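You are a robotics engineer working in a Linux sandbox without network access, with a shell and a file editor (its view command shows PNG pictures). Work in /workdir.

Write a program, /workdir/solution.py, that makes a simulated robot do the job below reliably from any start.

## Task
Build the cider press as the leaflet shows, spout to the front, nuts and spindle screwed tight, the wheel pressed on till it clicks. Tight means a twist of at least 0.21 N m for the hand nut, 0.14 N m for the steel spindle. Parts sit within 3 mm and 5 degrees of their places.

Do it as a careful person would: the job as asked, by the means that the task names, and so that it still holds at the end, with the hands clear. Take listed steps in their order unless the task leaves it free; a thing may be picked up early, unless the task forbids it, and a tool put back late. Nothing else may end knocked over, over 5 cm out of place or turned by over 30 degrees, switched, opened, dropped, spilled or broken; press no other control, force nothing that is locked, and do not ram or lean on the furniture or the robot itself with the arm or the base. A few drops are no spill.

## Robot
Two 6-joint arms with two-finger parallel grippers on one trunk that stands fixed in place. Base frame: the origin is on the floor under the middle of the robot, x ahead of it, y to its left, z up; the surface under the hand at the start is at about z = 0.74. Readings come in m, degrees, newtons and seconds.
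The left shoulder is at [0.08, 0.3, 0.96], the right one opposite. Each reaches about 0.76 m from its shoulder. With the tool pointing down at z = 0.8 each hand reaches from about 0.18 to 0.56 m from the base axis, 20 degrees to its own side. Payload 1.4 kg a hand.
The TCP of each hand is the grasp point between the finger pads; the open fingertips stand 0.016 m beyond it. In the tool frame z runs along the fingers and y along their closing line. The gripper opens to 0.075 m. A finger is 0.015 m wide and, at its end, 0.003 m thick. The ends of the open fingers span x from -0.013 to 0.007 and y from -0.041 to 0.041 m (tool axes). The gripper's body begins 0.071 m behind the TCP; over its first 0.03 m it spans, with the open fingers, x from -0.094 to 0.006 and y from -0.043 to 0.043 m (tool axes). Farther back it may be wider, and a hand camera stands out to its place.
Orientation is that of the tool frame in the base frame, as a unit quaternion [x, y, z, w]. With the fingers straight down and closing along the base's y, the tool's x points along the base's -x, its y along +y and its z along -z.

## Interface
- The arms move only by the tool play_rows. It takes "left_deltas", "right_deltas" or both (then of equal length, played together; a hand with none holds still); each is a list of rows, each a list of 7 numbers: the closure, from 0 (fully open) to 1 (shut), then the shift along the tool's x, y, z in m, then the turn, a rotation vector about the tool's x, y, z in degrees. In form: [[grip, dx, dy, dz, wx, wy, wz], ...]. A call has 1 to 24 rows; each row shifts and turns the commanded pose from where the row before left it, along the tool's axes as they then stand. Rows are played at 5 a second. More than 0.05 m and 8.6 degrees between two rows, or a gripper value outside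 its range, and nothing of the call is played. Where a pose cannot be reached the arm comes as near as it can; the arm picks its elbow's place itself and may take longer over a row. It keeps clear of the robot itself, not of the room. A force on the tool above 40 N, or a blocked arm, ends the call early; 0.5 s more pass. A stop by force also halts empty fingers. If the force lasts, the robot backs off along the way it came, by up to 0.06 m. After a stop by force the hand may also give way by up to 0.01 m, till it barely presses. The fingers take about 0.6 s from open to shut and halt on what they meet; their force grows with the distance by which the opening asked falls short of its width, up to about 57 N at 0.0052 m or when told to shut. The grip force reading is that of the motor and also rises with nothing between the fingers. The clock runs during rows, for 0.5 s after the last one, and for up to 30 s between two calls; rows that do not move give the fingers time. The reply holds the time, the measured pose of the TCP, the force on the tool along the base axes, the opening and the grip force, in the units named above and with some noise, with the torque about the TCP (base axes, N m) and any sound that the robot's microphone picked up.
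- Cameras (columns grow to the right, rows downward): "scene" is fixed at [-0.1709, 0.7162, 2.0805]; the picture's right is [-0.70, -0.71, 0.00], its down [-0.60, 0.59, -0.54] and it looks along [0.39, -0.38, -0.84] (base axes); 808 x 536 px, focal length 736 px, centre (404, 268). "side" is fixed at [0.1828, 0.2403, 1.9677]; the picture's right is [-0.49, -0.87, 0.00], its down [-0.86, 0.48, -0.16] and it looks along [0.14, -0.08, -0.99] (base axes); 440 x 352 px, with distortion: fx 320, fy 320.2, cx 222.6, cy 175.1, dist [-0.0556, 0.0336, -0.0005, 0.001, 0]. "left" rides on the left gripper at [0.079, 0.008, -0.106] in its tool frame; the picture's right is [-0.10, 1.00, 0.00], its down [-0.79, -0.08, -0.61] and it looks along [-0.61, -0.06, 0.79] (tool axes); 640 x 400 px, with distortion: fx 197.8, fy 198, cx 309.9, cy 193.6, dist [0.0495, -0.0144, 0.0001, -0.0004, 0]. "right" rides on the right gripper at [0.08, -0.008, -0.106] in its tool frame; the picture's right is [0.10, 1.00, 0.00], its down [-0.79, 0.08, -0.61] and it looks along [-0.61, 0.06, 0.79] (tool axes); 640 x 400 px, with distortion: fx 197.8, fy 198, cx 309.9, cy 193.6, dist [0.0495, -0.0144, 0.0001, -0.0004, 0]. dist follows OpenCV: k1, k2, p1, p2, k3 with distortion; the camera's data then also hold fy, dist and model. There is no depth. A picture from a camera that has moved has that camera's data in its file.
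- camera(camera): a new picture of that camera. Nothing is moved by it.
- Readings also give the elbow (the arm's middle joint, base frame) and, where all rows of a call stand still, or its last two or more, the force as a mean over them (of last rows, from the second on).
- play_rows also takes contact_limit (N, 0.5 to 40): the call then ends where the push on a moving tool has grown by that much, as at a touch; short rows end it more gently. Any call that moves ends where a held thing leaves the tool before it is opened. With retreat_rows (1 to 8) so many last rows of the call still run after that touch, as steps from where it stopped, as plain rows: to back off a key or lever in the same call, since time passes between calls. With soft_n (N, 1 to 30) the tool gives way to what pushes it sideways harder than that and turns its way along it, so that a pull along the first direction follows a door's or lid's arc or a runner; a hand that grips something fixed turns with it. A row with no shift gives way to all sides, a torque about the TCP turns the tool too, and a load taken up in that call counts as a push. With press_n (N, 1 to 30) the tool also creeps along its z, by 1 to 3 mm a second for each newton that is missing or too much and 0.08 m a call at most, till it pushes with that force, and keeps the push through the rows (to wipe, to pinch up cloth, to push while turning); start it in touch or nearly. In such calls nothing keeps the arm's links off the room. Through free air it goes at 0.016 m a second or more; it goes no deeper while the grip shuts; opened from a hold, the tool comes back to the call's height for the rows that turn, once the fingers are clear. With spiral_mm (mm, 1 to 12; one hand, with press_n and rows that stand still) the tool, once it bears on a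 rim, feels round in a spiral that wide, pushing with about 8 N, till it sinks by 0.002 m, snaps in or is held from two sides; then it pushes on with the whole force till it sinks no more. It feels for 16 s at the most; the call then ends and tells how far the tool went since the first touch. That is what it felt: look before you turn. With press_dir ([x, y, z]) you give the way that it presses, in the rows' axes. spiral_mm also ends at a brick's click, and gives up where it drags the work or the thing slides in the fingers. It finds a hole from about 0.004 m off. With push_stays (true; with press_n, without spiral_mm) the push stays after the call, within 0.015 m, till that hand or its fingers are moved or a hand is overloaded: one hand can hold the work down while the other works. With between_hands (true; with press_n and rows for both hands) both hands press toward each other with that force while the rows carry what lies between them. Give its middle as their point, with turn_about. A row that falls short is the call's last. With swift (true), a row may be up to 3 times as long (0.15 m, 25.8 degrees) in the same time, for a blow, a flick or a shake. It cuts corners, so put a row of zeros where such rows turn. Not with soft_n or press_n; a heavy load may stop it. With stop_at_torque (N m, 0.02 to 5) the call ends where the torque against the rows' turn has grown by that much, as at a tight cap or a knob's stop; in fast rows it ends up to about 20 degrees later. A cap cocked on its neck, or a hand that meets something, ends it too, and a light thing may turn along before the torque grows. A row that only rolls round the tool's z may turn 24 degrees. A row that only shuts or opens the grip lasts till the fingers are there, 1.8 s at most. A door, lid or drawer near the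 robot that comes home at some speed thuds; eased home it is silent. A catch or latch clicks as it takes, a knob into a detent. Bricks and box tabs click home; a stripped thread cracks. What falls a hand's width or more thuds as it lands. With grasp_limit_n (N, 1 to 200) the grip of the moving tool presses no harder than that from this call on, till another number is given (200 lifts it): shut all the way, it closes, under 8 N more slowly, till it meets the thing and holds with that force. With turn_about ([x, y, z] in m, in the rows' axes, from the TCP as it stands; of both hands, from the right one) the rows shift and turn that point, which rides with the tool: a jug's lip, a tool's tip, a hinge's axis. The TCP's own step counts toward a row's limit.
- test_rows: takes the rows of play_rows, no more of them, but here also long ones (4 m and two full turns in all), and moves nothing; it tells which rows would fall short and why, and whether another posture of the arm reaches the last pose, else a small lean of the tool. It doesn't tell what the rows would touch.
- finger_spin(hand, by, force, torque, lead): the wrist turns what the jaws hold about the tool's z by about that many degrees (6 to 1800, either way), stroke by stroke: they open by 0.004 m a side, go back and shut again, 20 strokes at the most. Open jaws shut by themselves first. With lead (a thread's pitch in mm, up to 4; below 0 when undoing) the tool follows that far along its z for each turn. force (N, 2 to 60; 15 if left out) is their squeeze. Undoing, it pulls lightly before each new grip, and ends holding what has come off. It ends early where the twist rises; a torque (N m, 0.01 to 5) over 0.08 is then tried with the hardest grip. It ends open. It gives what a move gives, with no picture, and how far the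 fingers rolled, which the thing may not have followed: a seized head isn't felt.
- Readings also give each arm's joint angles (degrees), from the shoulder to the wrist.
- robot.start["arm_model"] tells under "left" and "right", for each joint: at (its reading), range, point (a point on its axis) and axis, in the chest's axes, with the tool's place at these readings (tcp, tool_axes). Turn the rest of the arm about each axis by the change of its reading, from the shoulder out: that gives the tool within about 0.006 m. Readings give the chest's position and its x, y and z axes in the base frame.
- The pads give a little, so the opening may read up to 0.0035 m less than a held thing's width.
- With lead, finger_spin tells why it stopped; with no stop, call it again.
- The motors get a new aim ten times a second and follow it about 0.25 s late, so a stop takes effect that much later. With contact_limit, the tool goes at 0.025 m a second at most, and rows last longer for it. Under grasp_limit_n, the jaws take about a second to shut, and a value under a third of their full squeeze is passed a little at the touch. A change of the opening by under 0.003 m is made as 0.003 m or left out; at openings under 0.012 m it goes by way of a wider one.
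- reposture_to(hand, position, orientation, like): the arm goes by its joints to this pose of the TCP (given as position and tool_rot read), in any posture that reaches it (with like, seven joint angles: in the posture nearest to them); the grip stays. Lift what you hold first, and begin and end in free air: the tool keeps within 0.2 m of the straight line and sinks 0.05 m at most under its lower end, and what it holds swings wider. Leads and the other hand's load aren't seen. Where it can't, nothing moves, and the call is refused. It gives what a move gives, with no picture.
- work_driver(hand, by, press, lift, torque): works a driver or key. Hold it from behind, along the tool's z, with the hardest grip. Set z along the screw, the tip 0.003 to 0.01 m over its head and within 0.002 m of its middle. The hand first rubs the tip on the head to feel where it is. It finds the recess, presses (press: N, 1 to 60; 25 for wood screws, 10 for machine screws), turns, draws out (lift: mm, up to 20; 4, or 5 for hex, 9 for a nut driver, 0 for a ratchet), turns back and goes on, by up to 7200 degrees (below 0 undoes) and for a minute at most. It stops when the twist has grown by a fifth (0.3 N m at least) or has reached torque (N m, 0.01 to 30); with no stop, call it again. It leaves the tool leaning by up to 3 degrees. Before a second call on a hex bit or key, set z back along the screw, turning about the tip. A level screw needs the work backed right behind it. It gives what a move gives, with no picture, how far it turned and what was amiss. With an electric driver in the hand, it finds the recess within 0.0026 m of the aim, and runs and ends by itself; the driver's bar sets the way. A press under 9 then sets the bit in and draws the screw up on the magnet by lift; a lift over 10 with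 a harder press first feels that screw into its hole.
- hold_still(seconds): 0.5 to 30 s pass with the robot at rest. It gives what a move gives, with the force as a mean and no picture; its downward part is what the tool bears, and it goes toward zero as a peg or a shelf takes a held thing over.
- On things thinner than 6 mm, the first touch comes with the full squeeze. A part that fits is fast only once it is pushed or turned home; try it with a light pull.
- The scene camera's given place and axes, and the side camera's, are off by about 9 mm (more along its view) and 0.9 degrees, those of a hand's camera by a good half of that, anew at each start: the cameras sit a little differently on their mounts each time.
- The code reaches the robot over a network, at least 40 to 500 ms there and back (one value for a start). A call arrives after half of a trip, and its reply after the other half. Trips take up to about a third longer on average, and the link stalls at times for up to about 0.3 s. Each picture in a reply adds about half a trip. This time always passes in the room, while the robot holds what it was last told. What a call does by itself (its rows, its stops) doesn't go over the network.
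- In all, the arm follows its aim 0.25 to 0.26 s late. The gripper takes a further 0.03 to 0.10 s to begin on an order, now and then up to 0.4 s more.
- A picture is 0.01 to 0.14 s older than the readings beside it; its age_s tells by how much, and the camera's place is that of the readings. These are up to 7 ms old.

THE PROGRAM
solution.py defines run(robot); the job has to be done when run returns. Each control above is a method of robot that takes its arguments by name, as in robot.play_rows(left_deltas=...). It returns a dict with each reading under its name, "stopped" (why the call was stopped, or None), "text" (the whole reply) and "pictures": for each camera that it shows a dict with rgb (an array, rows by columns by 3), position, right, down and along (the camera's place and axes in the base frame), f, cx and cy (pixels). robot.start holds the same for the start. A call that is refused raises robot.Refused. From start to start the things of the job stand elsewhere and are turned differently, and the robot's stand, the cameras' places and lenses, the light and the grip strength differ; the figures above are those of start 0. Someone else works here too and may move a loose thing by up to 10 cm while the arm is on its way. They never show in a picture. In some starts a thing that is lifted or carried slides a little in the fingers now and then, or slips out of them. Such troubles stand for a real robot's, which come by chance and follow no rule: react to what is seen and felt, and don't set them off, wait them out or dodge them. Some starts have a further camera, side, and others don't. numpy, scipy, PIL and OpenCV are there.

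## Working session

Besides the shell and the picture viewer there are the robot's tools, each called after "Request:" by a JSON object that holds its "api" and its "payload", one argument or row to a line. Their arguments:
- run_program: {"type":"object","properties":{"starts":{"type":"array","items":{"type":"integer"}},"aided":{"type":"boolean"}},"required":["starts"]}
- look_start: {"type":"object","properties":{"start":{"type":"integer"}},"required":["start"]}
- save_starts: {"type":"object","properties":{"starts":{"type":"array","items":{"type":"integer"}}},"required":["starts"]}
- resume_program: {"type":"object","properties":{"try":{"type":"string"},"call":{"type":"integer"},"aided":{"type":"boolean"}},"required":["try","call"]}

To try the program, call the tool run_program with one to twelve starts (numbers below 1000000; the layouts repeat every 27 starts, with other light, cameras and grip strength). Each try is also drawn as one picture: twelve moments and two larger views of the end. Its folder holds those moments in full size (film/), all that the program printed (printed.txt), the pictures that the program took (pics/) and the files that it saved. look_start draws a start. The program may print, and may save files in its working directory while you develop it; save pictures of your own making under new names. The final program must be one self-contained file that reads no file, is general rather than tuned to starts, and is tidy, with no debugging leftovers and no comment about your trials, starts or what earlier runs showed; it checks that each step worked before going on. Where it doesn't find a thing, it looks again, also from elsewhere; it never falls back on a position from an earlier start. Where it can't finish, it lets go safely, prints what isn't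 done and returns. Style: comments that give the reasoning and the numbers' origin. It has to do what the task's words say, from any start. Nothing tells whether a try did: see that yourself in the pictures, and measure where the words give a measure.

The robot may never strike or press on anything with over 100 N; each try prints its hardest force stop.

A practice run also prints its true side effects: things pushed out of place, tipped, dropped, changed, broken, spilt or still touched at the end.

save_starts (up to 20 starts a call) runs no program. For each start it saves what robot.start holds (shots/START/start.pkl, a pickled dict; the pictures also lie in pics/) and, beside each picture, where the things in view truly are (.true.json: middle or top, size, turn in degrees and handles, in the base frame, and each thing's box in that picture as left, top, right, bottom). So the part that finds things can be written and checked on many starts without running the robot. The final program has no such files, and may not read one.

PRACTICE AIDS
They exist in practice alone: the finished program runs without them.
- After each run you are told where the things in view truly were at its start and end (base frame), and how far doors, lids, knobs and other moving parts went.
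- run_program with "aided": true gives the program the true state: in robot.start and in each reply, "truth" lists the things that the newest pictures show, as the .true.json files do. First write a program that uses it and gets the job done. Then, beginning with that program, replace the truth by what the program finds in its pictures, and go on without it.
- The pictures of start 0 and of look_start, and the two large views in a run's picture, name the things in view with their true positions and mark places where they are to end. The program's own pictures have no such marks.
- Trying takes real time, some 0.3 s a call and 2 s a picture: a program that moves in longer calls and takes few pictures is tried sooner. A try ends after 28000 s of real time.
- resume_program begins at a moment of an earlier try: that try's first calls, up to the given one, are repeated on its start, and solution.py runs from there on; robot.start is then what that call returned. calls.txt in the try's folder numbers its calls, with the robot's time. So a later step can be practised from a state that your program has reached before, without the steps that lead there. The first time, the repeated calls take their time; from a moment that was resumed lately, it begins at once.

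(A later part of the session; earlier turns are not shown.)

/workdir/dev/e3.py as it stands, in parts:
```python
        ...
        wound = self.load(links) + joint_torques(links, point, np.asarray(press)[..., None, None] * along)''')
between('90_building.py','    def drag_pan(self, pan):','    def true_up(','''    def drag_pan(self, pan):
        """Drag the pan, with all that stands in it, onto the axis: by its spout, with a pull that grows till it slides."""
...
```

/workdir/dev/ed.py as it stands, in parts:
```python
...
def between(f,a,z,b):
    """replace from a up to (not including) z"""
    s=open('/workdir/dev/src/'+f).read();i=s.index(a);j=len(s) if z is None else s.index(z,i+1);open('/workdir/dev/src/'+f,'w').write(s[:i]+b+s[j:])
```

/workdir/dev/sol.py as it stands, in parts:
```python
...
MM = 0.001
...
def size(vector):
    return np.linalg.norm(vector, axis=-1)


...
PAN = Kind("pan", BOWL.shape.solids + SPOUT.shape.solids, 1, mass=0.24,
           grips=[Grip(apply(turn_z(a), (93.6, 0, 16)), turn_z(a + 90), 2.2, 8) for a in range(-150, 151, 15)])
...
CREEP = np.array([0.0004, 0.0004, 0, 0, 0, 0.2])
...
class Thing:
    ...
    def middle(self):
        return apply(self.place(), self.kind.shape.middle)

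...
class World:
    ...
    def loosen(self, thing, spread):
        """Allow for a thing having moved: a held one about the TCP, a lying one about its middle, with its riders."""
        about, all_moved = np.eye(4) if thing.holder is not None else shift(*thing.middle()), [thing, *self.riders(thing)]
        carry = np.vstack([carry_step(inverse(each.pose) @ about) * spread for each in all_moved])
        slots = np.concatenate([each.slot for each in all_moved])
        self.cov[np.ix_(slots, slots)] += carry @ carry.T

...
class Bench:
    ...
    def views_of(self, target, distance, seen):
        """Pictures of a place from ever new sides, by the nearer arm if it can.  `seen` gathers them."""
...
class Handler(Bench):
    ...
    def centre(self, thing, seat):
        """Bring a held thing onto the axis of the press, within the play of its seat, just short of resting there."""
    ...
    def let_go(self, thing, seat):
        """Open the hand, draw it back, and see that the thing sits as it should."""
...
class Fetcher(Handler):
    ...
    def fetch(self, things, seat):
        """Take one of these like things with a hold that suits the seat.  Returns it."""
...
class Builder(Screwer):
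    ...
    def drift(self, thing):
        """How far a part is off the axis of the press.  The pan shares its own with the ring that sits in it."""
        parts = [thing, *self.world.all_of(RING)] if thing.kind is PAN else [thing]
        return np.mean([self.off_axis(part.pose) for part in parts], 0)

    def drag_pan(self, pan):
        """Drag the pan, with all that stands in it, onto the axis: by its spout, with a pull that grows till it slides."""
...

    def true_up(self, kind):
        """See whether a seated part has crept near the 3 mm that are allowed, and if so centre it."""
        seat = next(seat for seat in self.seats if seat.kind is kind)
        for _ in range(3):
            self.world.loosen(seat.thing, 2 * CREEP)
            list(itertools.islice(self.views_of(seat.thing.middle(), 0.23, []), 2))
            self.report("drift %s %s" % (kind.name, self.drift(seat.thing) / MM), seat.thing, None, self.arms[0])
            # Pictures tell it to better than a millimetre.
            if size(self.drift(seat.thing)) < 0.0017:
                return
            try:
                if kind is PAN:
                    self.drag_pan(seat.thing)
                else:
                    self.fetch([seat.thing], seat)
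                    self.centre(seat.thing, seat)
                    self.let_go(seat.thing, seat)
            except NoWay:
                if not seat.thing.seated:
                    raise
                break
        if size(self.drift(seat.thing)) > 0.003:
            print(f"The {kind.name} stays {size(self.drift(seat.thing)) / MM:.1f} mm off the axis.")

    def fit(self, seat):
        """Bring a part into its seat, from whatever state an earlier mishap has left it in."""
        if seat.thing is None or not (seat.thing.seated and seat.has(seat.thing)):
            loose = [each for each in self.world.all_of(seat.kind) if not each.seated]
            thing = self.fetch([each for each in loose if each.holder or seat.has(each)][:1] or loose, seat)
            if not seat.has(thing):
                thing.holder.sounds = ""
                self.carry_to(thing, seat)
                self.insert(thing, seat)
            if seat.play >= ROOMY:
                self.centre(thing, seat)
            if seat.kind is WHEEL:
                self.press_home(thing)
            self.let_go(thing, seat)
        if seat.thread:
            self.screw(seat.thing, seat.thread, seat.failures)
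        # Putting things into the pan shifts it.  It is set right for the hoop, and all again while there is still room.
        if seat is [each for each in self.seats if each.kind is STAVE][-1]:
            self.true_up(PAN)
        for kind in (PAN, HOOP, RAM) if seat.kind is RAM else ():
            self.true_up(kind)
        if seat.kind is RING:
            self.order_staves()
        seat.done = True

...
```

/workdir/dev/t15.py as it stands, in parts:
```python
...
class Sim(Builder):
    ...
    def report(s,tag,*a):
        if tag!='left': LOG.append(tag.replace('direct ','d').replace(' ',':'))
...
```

```bash
cd /workdir; for s in 224 230 216; do echo == $s; grep -E "GOAL|TRUTH|drag|pull|drift|spout" runs/042_start$s/log.txt | cut -c1-170; done; for s in 226 222; do echo == $s; tail -22 runs/042_start$s/log.txt | cut -c1-200; done
```

```text
== 224
spout lost False 69
GOAL (-3, 0)
    drift pan [2.29 1.22 0.  ] 186  F [ 0.3  0.2 -0.7] w74.8 m77/231  
    drag left tilt 30 cost 0.3 198  F [-0.5  0.6  0.4] w25.8   
    pull 0.0 [2.38 1.35 0.  ] 200  F [ 3.3 -1.7 -0.6] w25.8 m75/86  
    pull 0.4 [2.36 1.67 0.  ] 203  F [ 3.7 -0.9  0.4] w25.8 m81/82  
    pull 0.8 [2.49 1.75 0.  ] 206  F [ 4.8 -0.8 -0.1] w25.8 m80/91  
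    pull 1.2 [2.01 0.91 0.  ] 209  F [ 2.8  0.2 -0.2] w25.8 m82/87  
    pull 1.6 [1.59 0.63 0.  ] 212  F [ 2.8 -0.5 -0.8] w25.8 m81/88  
    pull 2.0 [1.04 0.06 0.  ] 215  F [ 4.1  0.6 -1.5] w25.8 m83/86  
    pull 2.6 [ 0.67 -0.07  0.  ] 219  F [ 6.1  0.6 -1.6] w25.8 m78/88  
    pull 3.6 [ 0.35 -0.35  0.  ] 225  F [ 5.7  1.5 -2.7] w25.8 m87/85  
    drift pan [-0.06 -0.23  0.  ] 235  F [0.1 0.6 0.5] w74.8 m80/215  
TRUTH [('juice pan', [0.625, 0.05, 0.774], -89.0), ('slotted ring', [0.643, 0.05, 0.776], 135.0), ('top hoop', [0.758, -0.214, 0.749], 2.0), ('wooden ram', [0.666, -0.463
GOAL (0, 0)
    drift pan [-3.   -0.09  0.  ] 242  F [-1.   0.3  0. ] w74.8 m86/175  
    drag left tilt 30 cost 0.3 255  F [-1.2  1.3 -0.1] w25.8   
    pull 0.0 [-1.92 -0.94  0.  ] 257  F [-3.7  2.5  0.5] w25.8 m78/82  
    pull 0.2 [-1.33 -1.3   0.  ] 259  F [-4.2  1.6  0.8] w25.8 m79/79  
    pull 1.0 [-0.98 -1.42  0.  ] 264  F [-3.7  1.3  0.5] w25.8 m79/77  
    pull 1.4 [-0.33 -1.26  0.  ] 267  F [-2.4 -0.1  0.8] w25.8 m81/80  
    drift pan [-0.39 -1.15  0.  ] 277  F [ 1.4 -0.9 -0.4] w74.8 m80/190  
TRUTH [('juice pan', [0.628, 0.049, 0.774], -90.0), ('slotted ring', [0.645, 0.049, 0.776], 135.0), ('top hoop', [0.758, -0.214, 0.749], 2.0), ('wooden ram', [0.666, -0.4
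GOAL (0, 2.5)
    drift pan [-0.29 -3.72  0.  ] 284  F [-0.3 -0.1 -0.5] w74.8 m79/219  
    drag left tilt 30 cost 0.3 307  F [-0.3  0.2  0. ] w25.8   
    pull 0.0 [-0.08 -3.8   0.  ] 309  F [ 2.8 -1.2  0.2] w25.8 m78/88  
    pull 0.2 [-0.37 -3.79  0.  ] 311  F [ 3.3 -2.   0.1] w25.8 m78/80  
    pull 0.4 [-0.26 -3.96  0.  ] 313  F [ 1.3 -2.1 -1.1] w25.8 m82/92  
    pull 0.8 [-0.24 -3.94  0.  ] 316  F [ 1.  -1.5 -0.7] w25.8 m87/90  
    pull 1.2 [-0.43 -3.92  0.  ] 319  F [ 0.5 -1.7 -1.6] w25.8 m81/87  
    pull 1.4 [-0.23 -3.2   0.  ] 321  F [ 1.6 -2.5 -1.8] w25.8 m85/89  
    pull 1.8 [-0.08 -2.81  0.  ] 324  F [ 1.9 -4.  -1.7] w25.8 m86/90  
    pull 2.6 [-0.15 -2.81  0.  ] 329  F [ 2.8 -4.5 -2.1] w25.8 m87/90  
    pull 4.0 [-0.28 -2.81  0.  ] 337  F [ 2.6 -5.9 -1.9] w25.8 m85/85  
    pull 4.8 [-0.21 -2.8   0.  ] 342  F [ 2.3 -7.8 -2.1] w25.8 m73/84  
    pull 6.4 [ 0.04 -2.23  0.  ] 351  F [ 2.1 -9.4 -1.1] w25.8 m78/85  
    pull 7.4 [ 0.3  -1.56  0.  ] 357  F [ 0.1 -9.6 -1.1] w25.8 m66/84  
    pull 8.4 [ 0.76 -0.96  0.  ] 363  F [  0.8 -11.2   0.1] w25.8 m69/81  
    drift pan [-0.83 -0.44  0.  ] 374  F [ 0.8  0.2 -0.6] w74.8 m88/227  
TRUTH [('juice pan', [0.627, 0.052, 0.774], -90.0), ('slotted ring', [0.645, 0.052, 0.776], 135.0), ('top hoop', [0.758, -0.214, 0.749], 2.0), ('wooden ram', [0.666, -0.4
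GOAL (0, 0)
    drift pan [-0.75  2.18  0.  ] 381  F [-0.1 -0.3 -0.2] w74.8 m87/180  
    drag left tilt 30 cost 0.3 396  F [-1.4  0.9 -0.2] w25.8   
    pull 0.0 [-0.5   1.44  0.  ] 398  F [-2.6  2.2  0.4] w25.8 m78/87  
    pull 0.4 [-0.2   1.01  0.  ] 401  F [-1.4  2.4  1.9] w25.8 m82/87  
    pull 0.8 [-0.16  0.53  0.  ] 404  F [-3.1  2.8  0.2] w25.8 m77/81  
    pull 1.4 [-0.12  0.38  0.  ] 408  F [-0.8  2.5  1.4] w25.8 m89/86  
    drift pan [-0.45  0.62  0.  ] 418  F [ 0.5  0.7 -0.9] w74.8 m83/193  
TRUTH [('juice pan', [0.628, 0.05, 0.774], -89.0), ('slotted ring', [0.645, 0.05, 0.776], 136.0), ('top hoop', [0.758, -0.214, 0.749], 2.0), ('wooden ram', [0.666, -0.463
GOAL (3, 0)
    drift pan [-3.55  0.44  0.  ] 425  F [ 0.5 -0.7  0.1] w74.8 m78/252  
    drag left tilt 30 cost 0.3 434  F [-0.5  0.2  0. ] w25.8   
    pull 0.0 [-2.63 -0.24  0.  ] 436  F [-3.9  1.7 -0.1] w25.8 m81/79  
    pull 0.2 [-1.98 -0.41  0.  ] 438  F [-4.5  1.7 -0.1] w25.8 m81/81  
    pull 0.6 [-1.57 -0.48  0.  ] 441  F [-4.2  1.6  0.3] w25.8 m82/84  
    pull 1.2 [-0.9  -0.84  0.  ] 445  F [-3.8  0.6  0.3] w25.8 m76/72  
    pull 1.8 [-0.37 -0.93  0.  ] 449  F [-4.   2.2 -0.6] w25.8 m81/81  
    drift pan [-0.24 -0.74  0.  ] 459  F [ 0.3 -0.2 -0.9] w74.8 m82/240  
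TRUTH [('juice pan', [0.631, 0.049, 0.774], -90.0), ('slotted ring', [0.648, 0.049, 0.776], 135.0), ('top hoop', [0.758, -0.214, 0.749], 2.0), ('wooden ram', [0.666, -0.4
GOAL (0, 0)
    drift pan [ 2.58 -0.66  0.  ] 466  F [ 0.5 -0.1 -0.9] w74.8 m78/206  
    drag left tilt 29 cost 0.3 478  F [ 0.  -0.7  0. ] w25.8   
    pull 0.0 [ 2.89 -0.63  0.  ] 480  F [ 3.7 -2.2 -1.2] w25.8 m82/85  
    pull 0.4 [ 3.02 -0.77  0.  ] 483  F [ 2.9 -1.2 -1.3] w25.8 m79/88  
    pull 1.2 [ 2.22 -0.43  0.  ] 488  F [ 2.8 -0.8 -1.2] w25.8 m74/85  
    pull 1.4 [ 1.2  -0.37  0.  ] 490  F [ 3.5 -1.2 -0.1] w25.8 m74/85  
    pull 2.0 [ 0.84 -0.36  0.  ] 494  F [ 3.4 -1.5 -0.8] w25.8 m73/86  
    pull 2.6 [ 0.35 -0.37  0.  ] 498  F [ 2.6 -1.   0.5] w25.8 m76/85  
    drift pan [-0.4  -0.01  0.  ] 508  F [ 0.6  0.4 -0.9] w74.8 m79/184  
TRUTH [('juice pan', [0.628, 0.05, 0.774], -89.0), ('slotted ring', [0.645, 0.05, 0.776], 136.0), ('top hoop', [0.758, -0.214, 0.749], 2.0), ('wooden ram', [0.666, -0.463
GOAL (-2, -2)
    drift pan [1.59 2.02 0.  ] 515  F [0.3 0.6 0. ] w74.8 m78/223  
    drag left tilt 30 cost 0.3 523  F [-0.9  0.8  0. ] w25.8   
    pull 0.0 [1.9  1.68 0.  ] 525  F [ 2.3 -0.7 -0.4] w25.8 m73/86  
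    pull 0.2 [1.42 2.01 0.  ] 527  F [ 1.3 -1.   1. ] w25.8 m74/83  
    pull 0.6 [1.09 2.04 0.  ] 530  F [ 3.4 -1.1 -0.6] w25.8 m79/86  
    pull 1.0 [0.52 1.83 0.  ] 533  F [ 2.5  0.7 -1.2] w25.8 m73/83  
    pull 1.6 [0.15 1.95 0.  ] 537  F [ 4.2 -0.8 -0.3] w25.8 m76/86  
    pull 2.0 [-0.25  1.83  0.  ] 540  F [ 4.5  0.7 -2.6] w25.8 m83/87  
    pull 2.8 [-0.52  1.73  0.  ] 545  F [ 4.1  0.6 -3.6] w25.8 m82/86  
    pull 3.8 [-0.42  1.58  0.  ] 551  F [ 6.5  2.7 -3.4] w25.8 m78/85  
    pull 4.8 [-0.43  1.35  0.  ] 557  F [ 8.   1.8 -3.4] w25.8 m77/85  
    pull 6.0 [-0.41  1.33  0.  ] 564  F [ 5.8  3.5 -3.3] w25.8 m81/83  
    pull 7.4 [-0.41  1.33  0.  ] 572  F [ 7.7  5.3 -1.2] w25.8 m77/83  
    pull 8.6 [-0.31  1.5   0.  ] 579  F [ 9.   4.2 -2.4] w25.8 m78/88  
    drift pan [-1.04  1.67  0.  ] 590  F [ 1.4 -0.3  0.1] w74.8 m75/218  
    drag left tilt 30 cost 0.3 598  F [ 0.6 -0.8 -0.1] w25.8   
    pull 0.0 [-0.76  1.61  0.  ] 600  F [-1.8  2.9  0.6] w25.8 m82/89  
    pull 0.4 [-0.7   1.73  0.  ] 603  F [-2.8  3.9 -0.5] w25.8 m82/79  
    pull 1.2 [-0.33  1.81  0.  ] 608  F [-4.8  5.3  0.8] w25.8 m85/81  
    pull 2.2 [-0.17  1.7   0.  ] 614  F [-4.2  4.1  0. ] w25.8 m88/85  
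    pull 3.0 [-0.05  1.64  0.  ] 619  F [-4.3  5.8  0.9] w25.8 m80/82  
    pull 3.8 [0.16 1.67 0.  ] 624  F [-4.5  7.   1.3] w25.8 m88/78  
    pull 4.4 [0.31 1.56 0.  ] 628  F [-4.3  7.9  1.6] w25.8 m86/82  
    pull 5.4 [0.73 1.37 0.  ] 634  F [-5.1  8.1  1.8] w25.8 m86/84  
    pull 6.4 [1.28 0.76 0.  ] 640  F [-4.3  9.4  1.3] w25.8 m82/81  
    drift pan [0.5 1.2 0. ] 650  F [ 0.3 -0.4 -0.7] w74.8 m84/198  
TRUTH [('juice pan', [0.627, 0.049, 0.774], -90.0), ('slotted ring', [0.644, 0.049, 0.776], 136.0), ('top hoop', [0.758, -0.214, 0.749], 2.0), ('wooden ram', [0.666, -0.4
GOAL (0, 0)
    drift pan [-1.48 -0.87  0.  ] 657  F [ 0.7 -0.5  0.4] w74.8 m84/227  
    drag left tilt 29 cost 0.3 674  F [-0.3  0.2  0. ] w25.8   
    pull 0.0 [-1.17 -0.81  0.  ] 676  F [-3.6  2.3  0.1] w25.8 m81/88  
    pull 0.4 [-0.53 -0.76  0.  ] 679  F [-3.4  1.8  0.2] w25.8 m83/83  
    pull 1.0 [-0.18 -0.74  0.  ] 683  F [-3.3  1.   1.8] w25.8 m81/81  
    pull 1.4 [ 0.07 -0.77  0.  ] 686  F [-3.4  0.4  1.4] w25.8 m78/82  
    drift pan [ 0.06 -0.56  0.  ] 696  F [ 0.6 -0.1  0.8] w74.8 m83/207  
TRUTH [('juice pan', [0.628, 0.05, 0.774], -90.0), ('slotted ring', [0.645, 0.049, 0.776], 135.0), ('top hoop', [0.758, -0.214, 0.749], 2.0), ('wooden ram', [0.666, -0.46
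== 230
spout lost False 73
GOAL (-3, 0)
    drift pan [3.   0.03 0.  ] 189  F [ 0.2  0.  -0.7] w74.5 m83/218  
    drag left tilt 30 cost 0.3 202  F [-0.9  0.9  0. ] w25.9   
    pull 0.0 [3.03 0.25 0.  ] 204  F [ 5.  -2.2  0.1] w25.9 m67/77  
    pull 0.4 [2.94 0.31 0.  ] 207  F [ 3.9 -1.6  0. ] w25.9 m66/74  
    pull 0.8 [2.32 0.25 0.  ] 210  F [ 3.1 -1.  -0.5] w25.9 m67/78  
    pull 1.2 [1.52 0.19 0.  ] 213  F [ 3.8 -1.  -0.8] w25.9 m62/78  
    pull 1.6 [1.   0.39 0.  ] 216  F [ 3. -1.  0.] w25.9 m70/75  
    pull 2.0 [0.86 0.18 0.  ] 219  F [ 4.8 -0.3 -1.6] w25.9 m64/78  
    pull 3.4 [0.62 0.02 0.  ] 227  F [ 6.8 -1.   0.3] w25.9 m61/76  
    pull 4.4 [ 0.52 -0.01  0.  ] 233  F [ 8.  -0.7  0.2] w25.9 m64/77  
    pull 4.6 [ 0.35 -0.11  0.  ] 235  F [ 9.2 -1.6  0.3] w25.9 m69/76  
    drift pan [-0.03  0.27  0.  ] 245  F [ 1.1  0.  -0.5] w74.8 m78/176  
TRUTH [('juice pan', [0.625, 0.05, 0.774], -91.0), ('slotted ring', [0.642, 0.05, 0.776], -1.0), ('top hoop', [0.652, -0.23, 0.749], 88.0), ('wooden ram', [0.69, -0.424, 
GOAL (0, 0)
    drift pan [-3.03  0.28  0.  ] 252  F [ 0.   0.5 -0.6] w74.8 m82/220  
    drag left tilt 29 cost 0.3 267  F [-0.8  0.4 -0.3] w25.9   
    pull 0.0 [-2.69 -0.28  0.  ] 269  F [-4.4  1.1  1.4] w25.9 m68/72  
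    pull 0.2 [-1.68 -0.54  0.  ] 271  F [-5.1  1.5  1.5] w25.9 m59/74  
    pull 0.8 [-0.97 -0.86  0.  ] 275  F [-3.9  1.4  0.8] w25.9 m70/71  
    pull 1.4 [-0.48 -0.73  0.  ] 279  F [-2.3  0.8  0.6] w25.9 m75/72  
    drift pan [-0.53 -0.59  0.  ] 289  F [1.  0.4 1. ] w74.8 m83/200  
TRUTH [('juice pan', [0.628, 0.05, 0.774], -91.0), ('slotted ring', [0.645, 0.049, 0.776], -1.0), ('top hoop', [0.652, -0.23, 0.749], 88.0), ('wooden ram', [0.69, -0.424,
GOAL (0, 2.5)
    drift pan [-0.63 -3.01  0.  ] 296  F [-0.8 -0.7  0.8] w74.8 m80/226  
    drag left tilt 29 cost 0.3 306  F [-0.9  0.9 -0.1] w25.9   
    pull 0.0 [-1.25 -2.86  0.  ] 308  F [ 2.9 -2.8  0.2] w25.9 m70/74  
    pull 0.8 [-1.24 -3.13  0.  ] 313  F [ 3.  -4.1 -0.4] w25.9 m68/75  
    pull 1.6 [-1.32 -3.16  0.  ] 318  F [ 2.1 -6.  -1.2] w25.9 m66/74  
    pull 2.6 [-1.1  -3.23  0.  ] 324  F [ 1.4 -6.3 -2.4] w25.9 m61/76  
    pull 3.4 [-1.04 -3.12  0.  ] 329  F [-0.1 -5.2 -1.9] w25.9 m63/74  
    pull 4.6 [-0.48 -3.09  0.  ] 336  F [ 2.2 -8.1 -2.8] w25.9 m56/73  
    pull 5.6 [-0.35 -2.92  0.  ] 342  F [-1.2 -7.5 -1.4] w25.9 m56/76  
    pull 6.6 [-0.01 -2.83  0.  ] 348  F [ 0.  -8.1 -3.3] w25.9 m51/74  
    pull 7.6 [ 0.28 -2.7   0.  ] 354  F [-0.8 -9.5 -2.1] w25.9 m45/73  
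    drift pan [-1.94 -1.73  0.  ] 370  F [-0.4 -0.9  1.2] w74.8 m77/190  
    drag left tilt 29 cost 0.3 387  F [ 0.2 -0.1  0.3] w25.9   
    pull 0.0 [-1.69 -1.81  0.  ] 389  F [-3.4  1.1  0.3] w25.9 m65/70  
    pull 0.2 [-1.48 -1.82  0.  ] 391  F [-3.3  2.   0.4] w25.9 m64/75  
    pull 0.6 [-0.91 -1.79  0.  ] 394  F [-3.2  0.  -0.3] w25.9 m66/69  
    pull 1.2 [-0.55 -1.76  0.  ] 398  F [-4.4 -0.6  0.2] w25.9 m61/70  
    pull 2.2 [-0.23 -1.73  0.  ] 404  F [-4.3 -1.1 -0.3] w25.9 m68/74  
    pull 2.8 [-0.24 -1.84  0.  ] 408  F [-2.9 -2.3  0.5] w25.9 m61/73  
    pull 3.6 [-0.25 -1.8   0.  ] 413  F [-4.5 -3.9  0.4] w25.9 m65/75  
    pull 4.4 [-0.05 -1.77  0.  ] 418  F [-6.  -3.8  2. ] w25.9 m69/72  
    pull 5.4 [ 0.36 -1.74  0.  ] 424  F [-5.1 -4.5  0.2] w25.9 m67/74  
    pull 5.8 [ 0.78 -1.46  0.  ] 427  F [-5.2 -5.3  1.2] w25.9 m66/74  
    drift pan [ 0.23 -1.61  0.  ] 437  F [-1.5  0.5  0.2] w74.8 m76/203  
TRUTH [('juice pan', [0.628, 0.051, 0.774], -90.0), ('slotted ring', [0.646, 0.051, 0.776], 0.0), ('top hoop', [0.652, -0.23, 0.749], 88.0), ('wooden ram', [0.69, -0.424,
GOAL (0, 0)
    drift pan [0.29 0.88 0.  ] 444  F [-1.4 -0.2 -0.2] w74.8 m77/204  
TRUTH [('juice pan', [0.628, 0.051, 0.774], -90.0), ('slotted ring', [0.646, 0.051, 0.776], 0.0), ('top hoop', [0.652, -0.23, 0.749], 88.0), ('wooden ram', [0.69, -0.424,
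GOAL (3, 0)
    drift pan [-2.87  0.86  0.  ] 451  F [-0.7  0.3 -0.5] w74.8 m81/205  
    drag left tilt 30 cost 0.3 467  F [-0.9  0.3  0.1] w25.7   
    pull 0.0 [-2.11  0.29  0.  ] 469  F [-4.4  1.7  0.5] w25.7 m69/76  
    pull 0.2 [-1.67 -0.15  0.  ] 471  F [-4.   2.1 -0.4] w25.7 m67/81  
    pull 0.4 [-1.33 -0.34  0.  ] 473  F [-3.6  1.8 -0.3] w25.7 m67/78  
    pull 1.0 [-1.14 -0.38  0.  ] 477  F [-4.3  1.6 -0.2] w25.7 m72/75  
    pull 1.4 [-0.42 -0.91  0.  ] 480  F [-4.1  2.7  0.3] w25.7 m74/79  
    drift pan [-0.42 -0.8   0.  ] 490  F [-0.3 -0.2 -0.4] w74.8 m77/201  
TRUTH [('juice pan', [0.631, 0.049, 0.774], -90.0), ('slotted ring', [0.648, 0.049, 0.776], -1.0), ('top hoop', [0.652, -0.23, 0.749], 88.0), ('wooden ram', [0.69, -0.424
GOAL (0, 0)
    drift pan [ 2.55 -0.82  0.  ] 497  F [-0.4  1.   0.6] w74.8 m78/204  
    drag left tilt 29 cost 0.3 507  F [-0.8  0.4  0.3] w25.9   
    pull 0.0 [1.45 0.38 0.  ] 509  F [ 4.  -1.7 -0.3] w25.9 m68/69  
    pull 0.8 [0.14 0.79 0.  ] 514  F [ 3.4 -0.6 -0.1] w25.9 m70/68  
    drift pan [-1.6   0.72  0.  ] 524  F [ 0.2 -1.1 -0.2] w74.8 m75/166  
    drag left tilt 29 cost 0.3 538  F [-1.   0.5  0.1] w25.9   
    pull 0.0 [-0.64  0.38  0.  ] 540  F [-3.1  1.8  1.1] w25.9 m68/72  
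    pull 0.2 [0.23 0.25 0.  ] 542  F [-3.7  2.4  0.4] w25.9 m66/74  
    drift pan [-0.89  0.18  0.  ] 552  F [ 0.6 -0.4 -0.5] w74.8 m81/172  
TRUTH [('juice pan', [0.627, 0.05, 0.774], -91.0), ('slotted ring', [0.645, 0.05, 0.776], -1.0), ('top hoop', [0.652, -0.23, 0.749], 88.0), ('wooden ram', [0.69, -0.424, 
GOAL (-2, -2)
    drift pan [1.04 2.21 0.  ] 559  F [-0.7  0.7 -0.6] w74.8 m79/209  
    drag left tilt 29 cost 0.3 573  F [-0.5  0.1  0.2] w25.7   
    pull 0.0 [1.49 0.95 0.  ] 575  F [-3.4  2.8  0.1] w25.7 m68/79  
    pull 0.4 [1.54 0.9  0.  ] 578  F [-3.3  2.1  0.4] w25.7 m77/79  
    pull 1.0 [1.47 0.81 0.  ] 582  F [-1.5  2.8  0.3] w25.7 m72/84  
    pull 1.4 [1.42 0.63 0.  ] 585  F [0.2 3.  0.6] w25.7 m72/81  
    pull 2.2 [1.35 0.34 0.  ] 590  F [-1.5  4.6  1.7] w25.7 m74/82  
    pull 3.0 [1.37 0.32 0.  ] 595  F [-1.1  6.4  1.3] w25.7 m75/84  
    pull 4.2 [1.35 0.24 0.  ] 602  F [1.1 5.4 2.4] w25.7 m71/80  
    pull 5.2 [1.34 0.34 0.  ] 608  F [0.6 6.  2.6] w25.7 m75/82  
    pull 6.4 [1.44 0.18 0.  ] 615  F [1.2 7.7 1.2] w25.7 m75/80  
    pull 7.4 [1.39 0.12 0.  ] 621  F [0.7 8.6 1.9] w25.7 m70/82  
    pull 8.0 [1.27 0.19 0.  ] 625  F [ 1.7 10.8  1.7] w25.7 m67/81  
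    drift pan [1.05 0.3  0.  ] 639  F [ 0.7 -0.4 -0.3] w74.8 m76/198  
TRUTH [('juice pan', [0.627, 0.048, 0.774], -90.0), ('slotted ring', [0.645, 0.048, 0.776], 0.0), ('top hoop', [0.652, -0.23, 0.749], 88.0), ('wooden ram', [0.69, -0.424,
GOAL (0, 0)
    drift pan [-0.87 -1.56  0.  ] 646  F [ 0.2  0.6 -0.4] w74.8 m81/184  
    drag left tilt 29 cost 0.3 658  F [-1.3  0.6 -0.2] w25.9   
    pull 0.2 [-0.44 -1.28  0.  ] 661  F [ 1.2 -1.6  0.6] w25.9 m64/74  
    pull 0.6 [-0.16 -0.86  0.  ] 664  F [ 1.9 -1.8 -1.1] w25.9 m64/68  
    pull 1.0 [-0.05 -0.64  0.  ] 667  F [ 2.4 -2.3 -0.7] w25.9 m66/74  
    pull 1.2 [-0.2  -0.54  0.  ] 669  F [ 2.  -2.2 -0.8] w25.9 m63/73  
    pull 1.4 [-0.01 -0.13  0.  ] 671  F [ 2.3 -3.   0.1] w25.9 m65/76  
    drift pan [-0.37  0.07  0.  ] 681  F [-1.2  0.3 -0.7] w74.8 m83/193  
TRUTH [('juice pan', [0.628, 0.05, 0.774], -91.0), ('slotted ring', [0.645, 0.05, 0.776], -1.0), ('top hoop', [0.652, -0.23, 0.749], 88.0), ('wooden ram', [0.69, -0.424, 
== 216
spout lost False 72
GOAL (-3, 0)
    drift pan [ 2.88 -0.19  0.  ] 140  F [-0.1 -0.6  0. ] w74.9 m92/236  
    drag left tilt 12 cost 0.1 148  F [-0.6 -0.9 -0. ] w25.6   
    pull 0.0 [2.77 0.16 0.  ] 150  F [ 3.4 -1.4 -0.3] w25.6 m78/42  
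    pull 0.4 [1.56 0.93 0.  ] 153  F [ 1.9 -1.1  0.8] w25.6 m66/42  
    pull 1.0 [1.23 0.88 0.  ] 157  F [ 3.2 -1.1 -0.7] w25.6 m70/41  
    pull 1.4 [1.08 0.87 0.  ] 160  F [ 4.4 -0.6 -1.1] w25.6 m82/47  
    pull 2.0 [0.86 0.66 0.  ] 164  F [ 3.6  0.6 -0.7] w25.6 m66/42  
    pull 2.6 [0.79 0.66 0.  ] 168  F [ 5.7 -1.4 -0.9] w25.6 m80/41  
    pull 3.2 [0.81 0.61 0.  ] 172  F [ 5.7 -1.5 -1.5] w25.6 m77/45  
    pull 3.8 [0.75 0.8  0.  ] 176  F [ 5.5 -0.6  0.3] w25.6 m79/43  
    pull 5.0 [0.9  0.49 0.  ] 183  F [ 7.2 -1.1  0. ] w25.6 m83/43  
    pull 7.0 [0.87 0.7  0.  ] 194  F [10.1 -1.6  0.5] w25.6 m79/44  
    pull 8.6 [0.88 0.63 0.  ] 203  F [10.1 -0.9  0.1] w25.6 m79/43  
    drift pan [ 0.18 -0.37  0.  ] 214  F [-0.5 -0.6  0.2] w74.6 m92/196  
TRUTH [('juice pan', [0.475, 0.1, 0.774], -90.0), ('slotted ring', [0.492, 0.099, 0.776], 90.0), ('top hoop', [0.537, -0.157, 0.749], 26.0), ('wooden ram', [0.461, -0.354
GOAL (0, 0)
    drift pan [-3.   -0.51  0.  ] 221  F [-0.2 -0.2  0.3] w74.6 m94/201  
    drag left tilt 9 cost 0.1 231  F [ 0.2 -0.4 -0.2] w25.6   
    pull 0.0 [-1.69  0.03  0.  ] 233  F [-3.1  0.8  0.2] w25.6 m76/43  
    pull 0.2 [-0.68  0.08  0.  ] 235  F [-3.   1.5  0.7] w25.6 m74/39  
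    pull 0.6 [-0.22  0.18  0.  ] 238  F [-4.8  0.   0.7] w25.6 m83/42  
    drift pan [-0.92 -0.42  0.  ] 248  F [ 0.7 -0.6 -0.6] w74.6 m88/210  
TRUTH [('juice pan', [0.477, 0.1, 0.774], -90.0), ('slotted ring', [0.494, 0.099, 0.776], 90.0), ('top hoop', [0.537, -0.157, 0.749], 26.0), ('wooden ram', [0.461, -0.354
GOAL (0, 2.5)
    drift pan [-0.95 -2.85  0.  ] 255  F [ 1.1 -0.1  0.5] w74.6 m87/219  
    drag left tilt 9 cost 0.1 265  F [-0.3  0.6  0.1] w25.6   
    pull 0.0 [-0.31 -2.27  0.  ] 267  F [ 0.1 -2.6 -0.2] w25.6 m82/34  
    pull 0.2 [-0.3  -2.01  0.  ] 269  F [ 0.9 -2.9 -0.3] w25.6 m85/35  
    pull 1.0 [-0.25 -1.78  0.  ] 274  F [ 0.9 -4.6 -1.2] w25.6 m86/37  
    pull 2.2 [-0.04 -1.66  0.  ] 281  F [ 1.  -4.7 -0.6] w25.6 m65/35  
    pull 3.8 [ 0.21 -1.57  0.  ] 290  F [-0.6 -6.3 -0.9] w25.6 m67/37  
    pull 5.0 [ 0.56 -1.52  0.  ] 297  F [-0.5 -7.9 -0.2] w25.6 m71/38  
    pull 6.4 [ 1.1  -1.69  0.  ] 305  F [-1.  -7.6 -1.1] w25.6 m53/41  
    pull 7.6 [ 1.66 -1.93  0.  ] 312  F [ 0.  -9.3 -0.1] w25.6 m54/42  
    pull 8.4 [ 1.79 -1.94  0.  ] 317  F [-0.9 -9.5 -1. ] w25.6 m54/42  
    drift pan [0.32 0.36 0.  ] 329  F [ 0.3  0.2 -0.5] w74.6 m86/220  
TRUTH [('juice pan', [0.478, 0.103, 0.774], -89.0), ('slotted ring', [0.496, 0.103, 0.776], 91.0), ('top hoop', [0.537, -0.157, 0.749], 26.0), ('wooden ram', [0.461, -0.3
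GOAL (0, 0)
    drift pan [0.34 2.87 0.  ] 336  F [ 1.2  0.1 -0.2] w74.6 m97/259  
    drag left tilt 12 cost 0.1 345  F [ 0.2 -0.3  0.1] w25.6   
    pull 0.0 [0.6  2.77 0.  ] 347  F [0.3 0.4 1.6] w25.6 m82/47  
    pull 0.4 [0.41 2.58 0.  ] 350  F [-1.7  2.3 -0.4] w25.6 m76/47  
    pull 0.8 [0.33 2.59 0.  ] 353  F [-1.7  3.1 -0.5] w25.6 m72/48  
    pull 1.0 [0.41 2.37 0.  ] 355  F [-2.7  2.1  0.5] w25.6 m81/44  
    pull 1.6 [0.64 2.08 0.  ] 359  F [-0.8  2.9  0.1] w25.6 m77/45  
    pull 2.2 [0.51 1.86 0.  ] 363  F [-1.   5.1 -0.1] w25.6 m70/47  
    pull 3.2 [0.62 1.77 0.  ] 369  F [-1.1  5.9  1.3] w25.6 m73/45  
    pull 4.6 [0.68 1.58 0.  ] 377  F [-1.9  7.1  1.1] w25.6 m83/49  
    pull 6.2 [0.88 1.11 0.  ] 386  F [0.5 7.3 1.3] w25.6 m75/44  
    drift pan [ 0.59 -2.    0.  ] 409  F [ 1.  -0.2  0.4] w74.6 m91/235  
    drag left tilt 12 cost 0.1 417  F [-0.4  0.7  0.2] w25.6   
    pull 0.0 [ 0.74 -1.69  0.  ] 419  F [ 2.1 -2.8 -0.4] w25.6 m79/48  
    pull 0.2 [ 0.11 -1.68  0.  ] 421  F [ 2.2 -2.4 -0.3] w25.6 m77/45  
    pull 0.8 [-0.16 -1.42  0.  ] 425  F [ 0.4 -1.4 -0.8] w25.6 m79/44  
    pull 1.2 [-0.19 -1.06  0.  ] 428  F [ 0.2 -1.8 -0.5] w25.6 m62/48  
    pull 1.4 [-0.22 -0.89  0.  ] 430  F [ 0.6 -3.3 -1.1] w25.6 m60/46  
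    pull 1.8 [-0.33 -0.54  0.  ] 433  F [ 0.7 -1.  -2.4] w25.6 m69/46  
    drift pan [-1.03 -0.97  0.  ] 443  F [ 0.6 -0.5  0.7] w74.6 m86/218  
TRUTH [('juice pan', [0.477, 0.1, 0.774], -91.0), ('slotted ring', [0.494, 0.099, 0.776], 89.0), ('top hoop', [0.537, -0.157, 0.749], 26.0), ('wooden ram', [0.461, -0.354
GOAL (3, 0)
    drift pan [-4.01 -0.89  0.  ] 450  F [ 0.9  0.3 -0.2] w74.6 m76/257  
    drag left tilt 9 cost 0.1 458  F [-0.2  0.  -0.4] w25.6   
    pull 0.0 [-2.51 -0.91  0.  ] 460  F [-3.8  0.5  0.6] w25.6 m78/41  
    pull 0.2 [-1.79 -0.73  0.  ] 462  F [-4.9  0.2 -0.2] w25.6 m80/40  
    pull 0.8 [-1.57 -0.72  0.  ] 466  F [-4.2 -1.6  0.2] w25.6 m76/38  
    pull 1.6 [-1.53 -0.53  0.  ] 471  F [-5.6  0.   0.3] w25.6 m78/38  
    pull 3.0 [-1.53 -0.49  0.  ] 479  F [-6.3 -1.5  0.7] w25.6 m73/38  
    pull 4.2 [-1.49 -0.4   0.  ] 486  F [-7.8 -1.   1.4] w25.6 m83/37  
    pull 5.8 [-1.54 -0.43  0.  ] 495  F [-9.  -2.2  2.5] w25.6 m76/38  
    pull 7.2 [-1.38 -0.35  0.  ] 503  F [-9.9 -2.8  2.4] w25.6 m84/39  
    pull 8.4 [-1.39 -0.36  0.  ] 510  F [-9.9 -2.9  0.7] w25.6 m82/39  
    drift pan [-2.57 -0.97  0.  ] 522  F [ 0.7 -0.1  0.3] w74.6 m93/214  
    drag left tilt 12 cost 0.1 534  F [-0.6  0.9  0.4] w25.6   
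    pull 0.4 [-1.31 -1.04  0.  ] 538  F [-4.5  1.   0.1] w25.6 m74/50  
    pull 1.0 [-0.97 -0.9   0.  ] 542  F [-3.  -1.3  1.3] w25.6 m80/47  
    pull 2.0 [-0.94 -0.75  0.  ] 548  F [-4.5 -0.3  1. ] w25.6 m75/49  
    pull 3.0 [-0.94 -0.67  0.  ] 554  F [-6.  -1.3 -1. ] w25.6 m73/46  
    pull 4.4 [-0.8  -0.67  0.  ] 562  F [-8.5 -1.4  1.5] w25.6 m72/47  
    pull 6.0 [-0.76 -0.56  0.  ] 571  F [-8.3 -2.4  0.9] w25.6 m76/46  
    pull 7.6 [-0.85 -0.39  0.  ] 580  F [-10.   -2.5   2.8] w25.6 m79/49  
    drift pan [-1.77 -1.02  0.  ] 596  F [-0.6  0.5  0.3] w74.6 m83/220  
    drag left tilt 15 cost 0.1 604  F [-0.2  0.6  0.2] w25.6   
    pull 0.0 [-1.4  -1.05  0.  ] 606  F [-2.3  0.7 -0.6] w25.6 m72/55  
    pull 0.4 [-0.75 -1.01  0.  ] 609  F [-3.8 -0.5  0.5] w25.6 m79/54  
    pull 1.0 [-0.61 -1.01  0.  ] 613  F [-5.2  1.5  0.1] w25.6 m72/54  
    pull 2.0 [-0.52 -1.04  0.  ] 619  F [-6.5 -1.6  0. ] w25.6 m70/55  
    pull 3.4 [-0.56 -0.98  0.  ] 627  F [-5.4 -2.1  0.7] w25.6 m67/53  
    pull 4.6 [-0.56 -0.89  0.  ] 634  F [-7.5 -3.6  1.8] w25.6 m70/55  
    pull 5.2 [-0.36 -0.95  0.  ] 638  F [-7.4 -2.1  1.7] w25.6 m75/52  
    pull 6.6 [-0.36 -0.95  0.  ] 646  F [-8.9 -3.5  0.9] w25.6 m69/53  
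    pull 8.4 [-0.42 -0.75  0.  ] 656  F [-8.  -4.2  2.6] w25.6 m75/53  
TRUTH [('juice pan', [0.48, 0.1, 0.774], -91.0), ('slotted ring', [0.497, 0.099, 0.776], 89.0), ('top hoop', [0.537, -0.157, 0.749], 26.0), ('wooden ram', [0.461, -0.354,
GOAL (0, 0)
    drift pan [ 1.95 -0.49  0.  ] 668  F [0.1 0.7 0.8] w74.6 m85/197  
    drag left tilt 18 cost 0.1 679  F [ 0.6  0.1 -0.4] w25.6   
    pull 0.0 [ 1.25 -0.56  0.  ] 681  F [ 3.8 -0.8  0.6] w25.6 m81/60  
    pull 0.6 [ 0.82 -0.42  0.  ] 685  F [ 2.5 -1.1  0. ] w25.6 m76/52  
    pull 1.2 [ 0.25 -0.39  0.  ] 689  F [ 1.5 -1.3  0.1] w25.6 m79/54  
    drift pan [-0.64 -0.53  0.  ] 699  F [-0.6 -0.6  0.1] w74.6 m93/230  
TRUTH [('juice pan', [0.478, 0.1, 0.774], -91.0), ('slotted ring', [0.495, 0.099, 0.776], 89.0), ('top hoop', [0.537, -0.157, 0.749], 26.0), ('wooden ram', [0.461, -0.354
GOAL (-2, -2)
    drift pan [1.44 1.35 0.  ] 706  F [-0.8  0.2  0.2] w74.6 m98/232  
    drag left tilt 9 cost 0.1 717  F [ 0.2 -0.6  0.2] w25.6   
    pull 0.0 [1.95 1.42 0.  ] 719  F [2.6 0.4 0.5] w25.6 m85/40  
    pull 0.8 [1.41 1.69 0.  ] 724  F [ 2.2 -0.4 -0.2] w25.6 m64/39  
    pull 1.2 [0.94 1.69 0.  ] 727  F [1.7 0.5 0. ] w25.6 m83/37  
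    pull 1.4 [0.6  1.65 0.  ] 729  F [2.2 0.5 0.3] w25.6 m80/41  
    pull 2.0 [0.34 1.72 0.  ] 733  F [ 2.8  0.2 -1.3] w25.6 m88/42  
    pull 2.6 [0.25 1.98 0.  ] 737  F [ 3.3  0.2 -0.5] w25.6 m80/40  
    pull 3.2 [0.12 2.   0.  ] 741  F [ 4.8  0.2 -1.4] w25.6 m85/40  
    pull 4.6 [-0.01  2.08  0.  ] 749  F [ 5.7  1.  -0.4] w25.6 m73/41  
    pull 5.6 [-0.16  2.19  0.  ] 755  F [ 6.4  3.  -2.1] w25.6 m78/41  
    pull 6.6 [-0.27  2.26  0.  ] 761  F [ 5.5  3.1 -2.2] w25.6 m73/42  
    pull 7.2 [-0.28  2.32  0.  ] 765  F [ 8.   3.9 -0.2] w25.6 m80/42  
    pull 7.4 [-0.33  2.36  0.  ] 767  F [ 6.8  3.5 -0.8] w25.6 m80/42  
    pull 8.2 [-0.23  2.33  0.  ] 772  F [ 6.9  5.4 -1.8] w25.6 m76/39  
    drift pan [-0.94  1.89  0.  ] 785  F [-0.2 -0.9  0.2] w74.6 m87/232  
    drag left tilt 9 cost 0.1 795  F [0.1 0.5 0. ] w25.6   
    pull 0.0 [0.14 1.52 0.  ] 797  F [-3.3  1.6  0.5] w25.6 m82/39  
    pull 0.4 [0.39 1.5  0.  ] 800  F [-1.8  2.4  1. ] w25.6 m80/40  
    pull 1.0 [0.47 1.63 0.  ] 804  F [-1.8  2.4  0.3] w25.6 m70/37  
    pull 1.4 [0.55 1.38 0.  ] 807  F [-2.2  2.1  0.2] w25.6 m81/38  
    pull 2.0 [0.79 1.18 0.  ] 811  F [-2.   2.3  0.5] w25.6 m78/38  
    pull 2.6 [1.04 0.97 0.  ] 815  F [-1.6  3.1  1.1] w25.6 m84/38  
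    drift pan [0.44 0.41 0.  ] 825  F [ 0.   0.3 -0.6] w74.6 m91/196  
TRUTH [('juice pan', [0.477, 0.099, 0.774], -90.0), ('slotted ring', [0.494, 0.098, 0.776], 90.0), ('top hoop', [0.537, -0.157, 0.749], 26.0), ('wooden ram', [0.461, -0.3
GOAL (0, 0)
    drift pan [-1.62 -1.52  0.  ] 832  F [ 1.  -0.7  0.2] w74.6 m82/197  
    drag left tilt 9 cost 0.1 841  F [-0.4 -0.2  0. ] w25.6   
    pull 0.0 [-1.1  -1.15  0.  ] 843  F [-2.2  0.  -0.4] w25.6 m90/40  
    pull 0.2 [-0.47 -0.7   0.  ] 845  F [-3.4  0.6  1.5] w25.6 m82/39  
    pull 0.6 [ 0.18 -0.36  0.  ] 848  F [-2.4  0.5  0.2] w25.6 m82/40  
    drift pan [-0.32 -0.85  0.  ] 859  F [-0.8  0.7  0.3] w74.6 m96/247  
TRUTH [('juice pan', [0.478, 0.099, 0.774], -90.0), ('slotted ring', [0.495, 0.099, 0.776], 90.0), ('top hoop', [0.537, -0.157, 0.749], 26.0), ('wooden ram', [0.461, -0.3
== 226
Traceback (most recent call last):
  File "/workdir/dev/full.py", line 34, in go_on
    if f: f(b)
          ~^^^
  File "solution.py", line 9, in test
    for k in range(2): b.look_for_strays();b.fit(b.seats[k])
                                           ~~~~~^^^^^^^^^^^^
  File "/workdir/dev/full.py", line 11, in fit
    _fit(b,seat)
    ~~~~^^^^^^^^
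  File "/workdir/dev/sol.py", line 2657, in fit
    self.carry_to(thing, seat)
    ~~~~~~~~~~~~~^^^^^^^^^^^^^
  File "/workdir/dev/sol.py", line 2096, in carry_to
    seat.turn = seat.turn @ seat.turns[self.turn_costs(thing, seat).argmin()]
                                       ~~~~~~~~~~~~~~~^^^^^^^^^^^^^
  File "/workdir/dev/sol.py", line 2089, in turn_costs
    raise BadHold(f"the {thing.kind.name} cannot be brought to its place as it is held")
sol.BadHold: the ring cannot be brought to its place as it is held
  #149 l cam 0.9mm 0.13° (0.2s) bas94/96 rin*90/191
  #153 l cam 1.1mm 0.18° (0.2s) bas95/95
RESULT done 1 failures [] time 338 wait 255 robot 268 calls 155
== 222
          ~^^^
  File "solution.py", line 9, in test
    for k in range(2): b.look_for_strays();b.fit(b.seats[k])
                                           ~~~~~^^^^^^^^^^^^
  File "/workdir/dev/full.py", line 11, in fit
    _fit(b,seat)
    ~~~~^^^^^^^^
  File "/workdir/dev/sol.py", line 2654, in fit
    thing = self.fetch([each for each in loose if each.holder or seat.has(each)][:1] or loose, seat)
  File "/workdir/dev/sol.py", line 2463, in fetch
    do()
    ~~^^
  File "/workdir/dev/full.py", line 20, in take
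    grips,holds=holds_of(thing.kind);print('    take',thing.kind.name,site.arm.hand,'grip',hold//240,'tilt %.0f'%lean_of(thing.place()@holds[hold]@turn_x(180)),'at',thing.middle().round(3),near_truth(
                                                                                                                                                                                                        
  File "/workdir/dev/sol.py", line 2060, in take
    self.reach_for(thing, arm, grip, turn @ holds[hold])
    ~~~~~~~~~~~~~~^^^^^^^^^^^^^^^^^^^^^^^^^^^^^^^^^^^^^^
  File "/workdir/dev/sol.py", line 2043, in reach_for
    raise missing(thing)
sol.Trouble: the ring is not where it was
RESULT done 1 failures [] time 303 wait 220 robot 224 calls 128
```

```bash
cd /workdir/dev; cat > e4.py <<'E'
from ed import *
between('90_building','    def true_up(self, kind):','    def fit(self, seat):','''    def true_up(self, kind):
        """See whether a seated part has crept near the 3 mm that are allowed, and if so centre it."""
        seat = next(seat for seat in self.seats if seat.kind is kind)
        for tries_left in (3, 2, 1, 0):
            self.world.loosen(seat.thing, 2 * CREEP)
            list(itertools.islice(self.views_of(seat.thing.middle(), 0.23, []), 2))
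            self.report("drift %s %s" % (kind.name, self.drift(seat.thing) / MM), seat.thing, None, self.arms[0])
            # Pictures tell it to better than a millimetre.
            if size(self.drift(seat.thing)) < 0.0017 or not tries_left:
                break
            try:
                if kind is PAN:
                    self.drag_pan(seat.thing)
                else:
                    self.fetch([seat.thing], seat)
                    self.centre(seat.thing, seat)
                    self.let_go(seat.thing, seat)
            except NoWay:
                if not seat.thing.seated:
                    raise
                break
        if size(self.drift(seat.thing)) > 0.003:
            print(f"The {kind.name} stays {size(self.drift(seat.thing)) / MM:.1f} mm off the axis.")

''')
E
cat ed.py build.py; python e4.py; python build.py; grep -n "report" sol.py | cut -c1-150; wc sol.py
```

```text
def sub(f,a,b,n=1):
    s=open('/workdir/dev/src/'+f).read();assert s.count(a)>=1,(f,a);assert n==0 or s.count(a)==1,('many',f,a);open('/workdir/dev/src/'+f,'w').write(s.replace(a,b))
def between(f,a,z,b):
    """replace from a up to (not including) z"""
    s=open('/workdir/dev/src/'+f).read();i=s.index(a);j=len(s) if z is None else s.index(z,i+1);open('/workdir/dev/src/'+f,'w').write(s[:i]+b+s[j:])
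import glob,sys
def text(): return ''.join(open(f).read().rstrip('\n')+'\n\n' for f in sorted(glob.glob('/workdir/dev/src/*.py'))).rstrip('\n')+'\n'
open('/workdir/dev/sol.py','w').write(text())
891:        """Make the command known.  Rows only add to it, and it is changed unreported where they fall short."""
1835:                self.report("find %s %.2f %s tilt %.0f %s" % (kind.name, share, thing.middle().round(3), lean_of(pose), found), thing, None, self
1905:                self.report("%s %.2f" % (kind.name, share), None, None, self.arms[0])
2020:            self.report("cross", thing, self.next_seat(), other)
2126:                self.report("down", thing, seat)
2141:        self.report("look", thing, seat)
2175:            self.report("hover", thing, seat)
2207:            self.report("press %d" % force, thing, None)
2220:            self.report("left", thing, seat, arm)
2373:        self.report("hook tilt %.0f cost %.1f" % (tilts[costs.argmin()], costs.min()), None, None, arm)
2447:            self.report("direct %s %.1f" % (kind.name, cost), None, None, self.arms[0])
2455:                    self.report("%s %.1f" % (detour.__name__, other[0]), None, None, self.arms[0])
2518:        self.report("strokes %s %d tilt %d" % (arm.hand, length, lean_of(hold @ turn_x(180))), thing, None, arm)
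2529:                self.report("turn %d %.1f %.2f %.1f" % (stroke, turned, twist, to_go() / MM), thing, None, arm)
2593:        self.report(" ".join("%d" % (round(yaw_of(seat.relative) / 45 - 2) % 8) for seat in self.seats if seat.kind is STAVE), None, None, self.a
2609:        self.report("drag %s tilt %.0f cost %.1f" % (arm.hand, lean_of(arm.tool() @ turn_x(180)), site.cost.min()), None, None, arm)
2620:                self.report("pull %.1f %s" % (pull, self.drift(pan) / MM), pan, None, arm)
2632:            self.report("drift %s %s" % (kind.name, self.drift(seat.thing) / MM), seat.thing, None, self.arms[0])
  2733  18269 149253 sol.pyTraceback (most recent call last):
  File "/workdir/dev/e4.py", line 2, in <module>
    between('90_building','    def true_up(self, kind):','    def fit(self, seat):','''    def true_up(self, kind):
    ~~~~~~~^^^^^^^^^^^^^^^^^^^^^^^^^^^^^^^^^^^^^^^^^^^^^^^^^^^^^^^^^^^^^^^^^^^^^^^^^^^^^^^^^^^^^^^^^^^^^^^^^^^^^^^^
            """See whether a seated part has crept near the 3 mm that are allowed, and if so centre it."""
            ^^^^^^^^^^^^^^^^^^^^^^^^^^^^^^^^^^^^^^^^^^^^^^^^^^^^^^^^^^^^^^^^^^^^^^^^^^^^^^^^^^^^^^^^^^^^^^
    ...<21 lines>...
    
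    
    ''')
    ^^^^
  File "/workdir/dev/ed.py", line 5, in between
    s=open('/workdir/dev/src/'+f).read();i=s.index(a);j=len(s) if z is None else s.index(z,i+1);open('/workdir/dev/src/'+f,'w').write(s[:i]+b+s[j:])
      ~~~~^^^^^^^^^^^^^^^^^^^^^^^
FileNotFoundError: [Errno 2] No such file or directory: '/workdir/dev/src/90_building'
```

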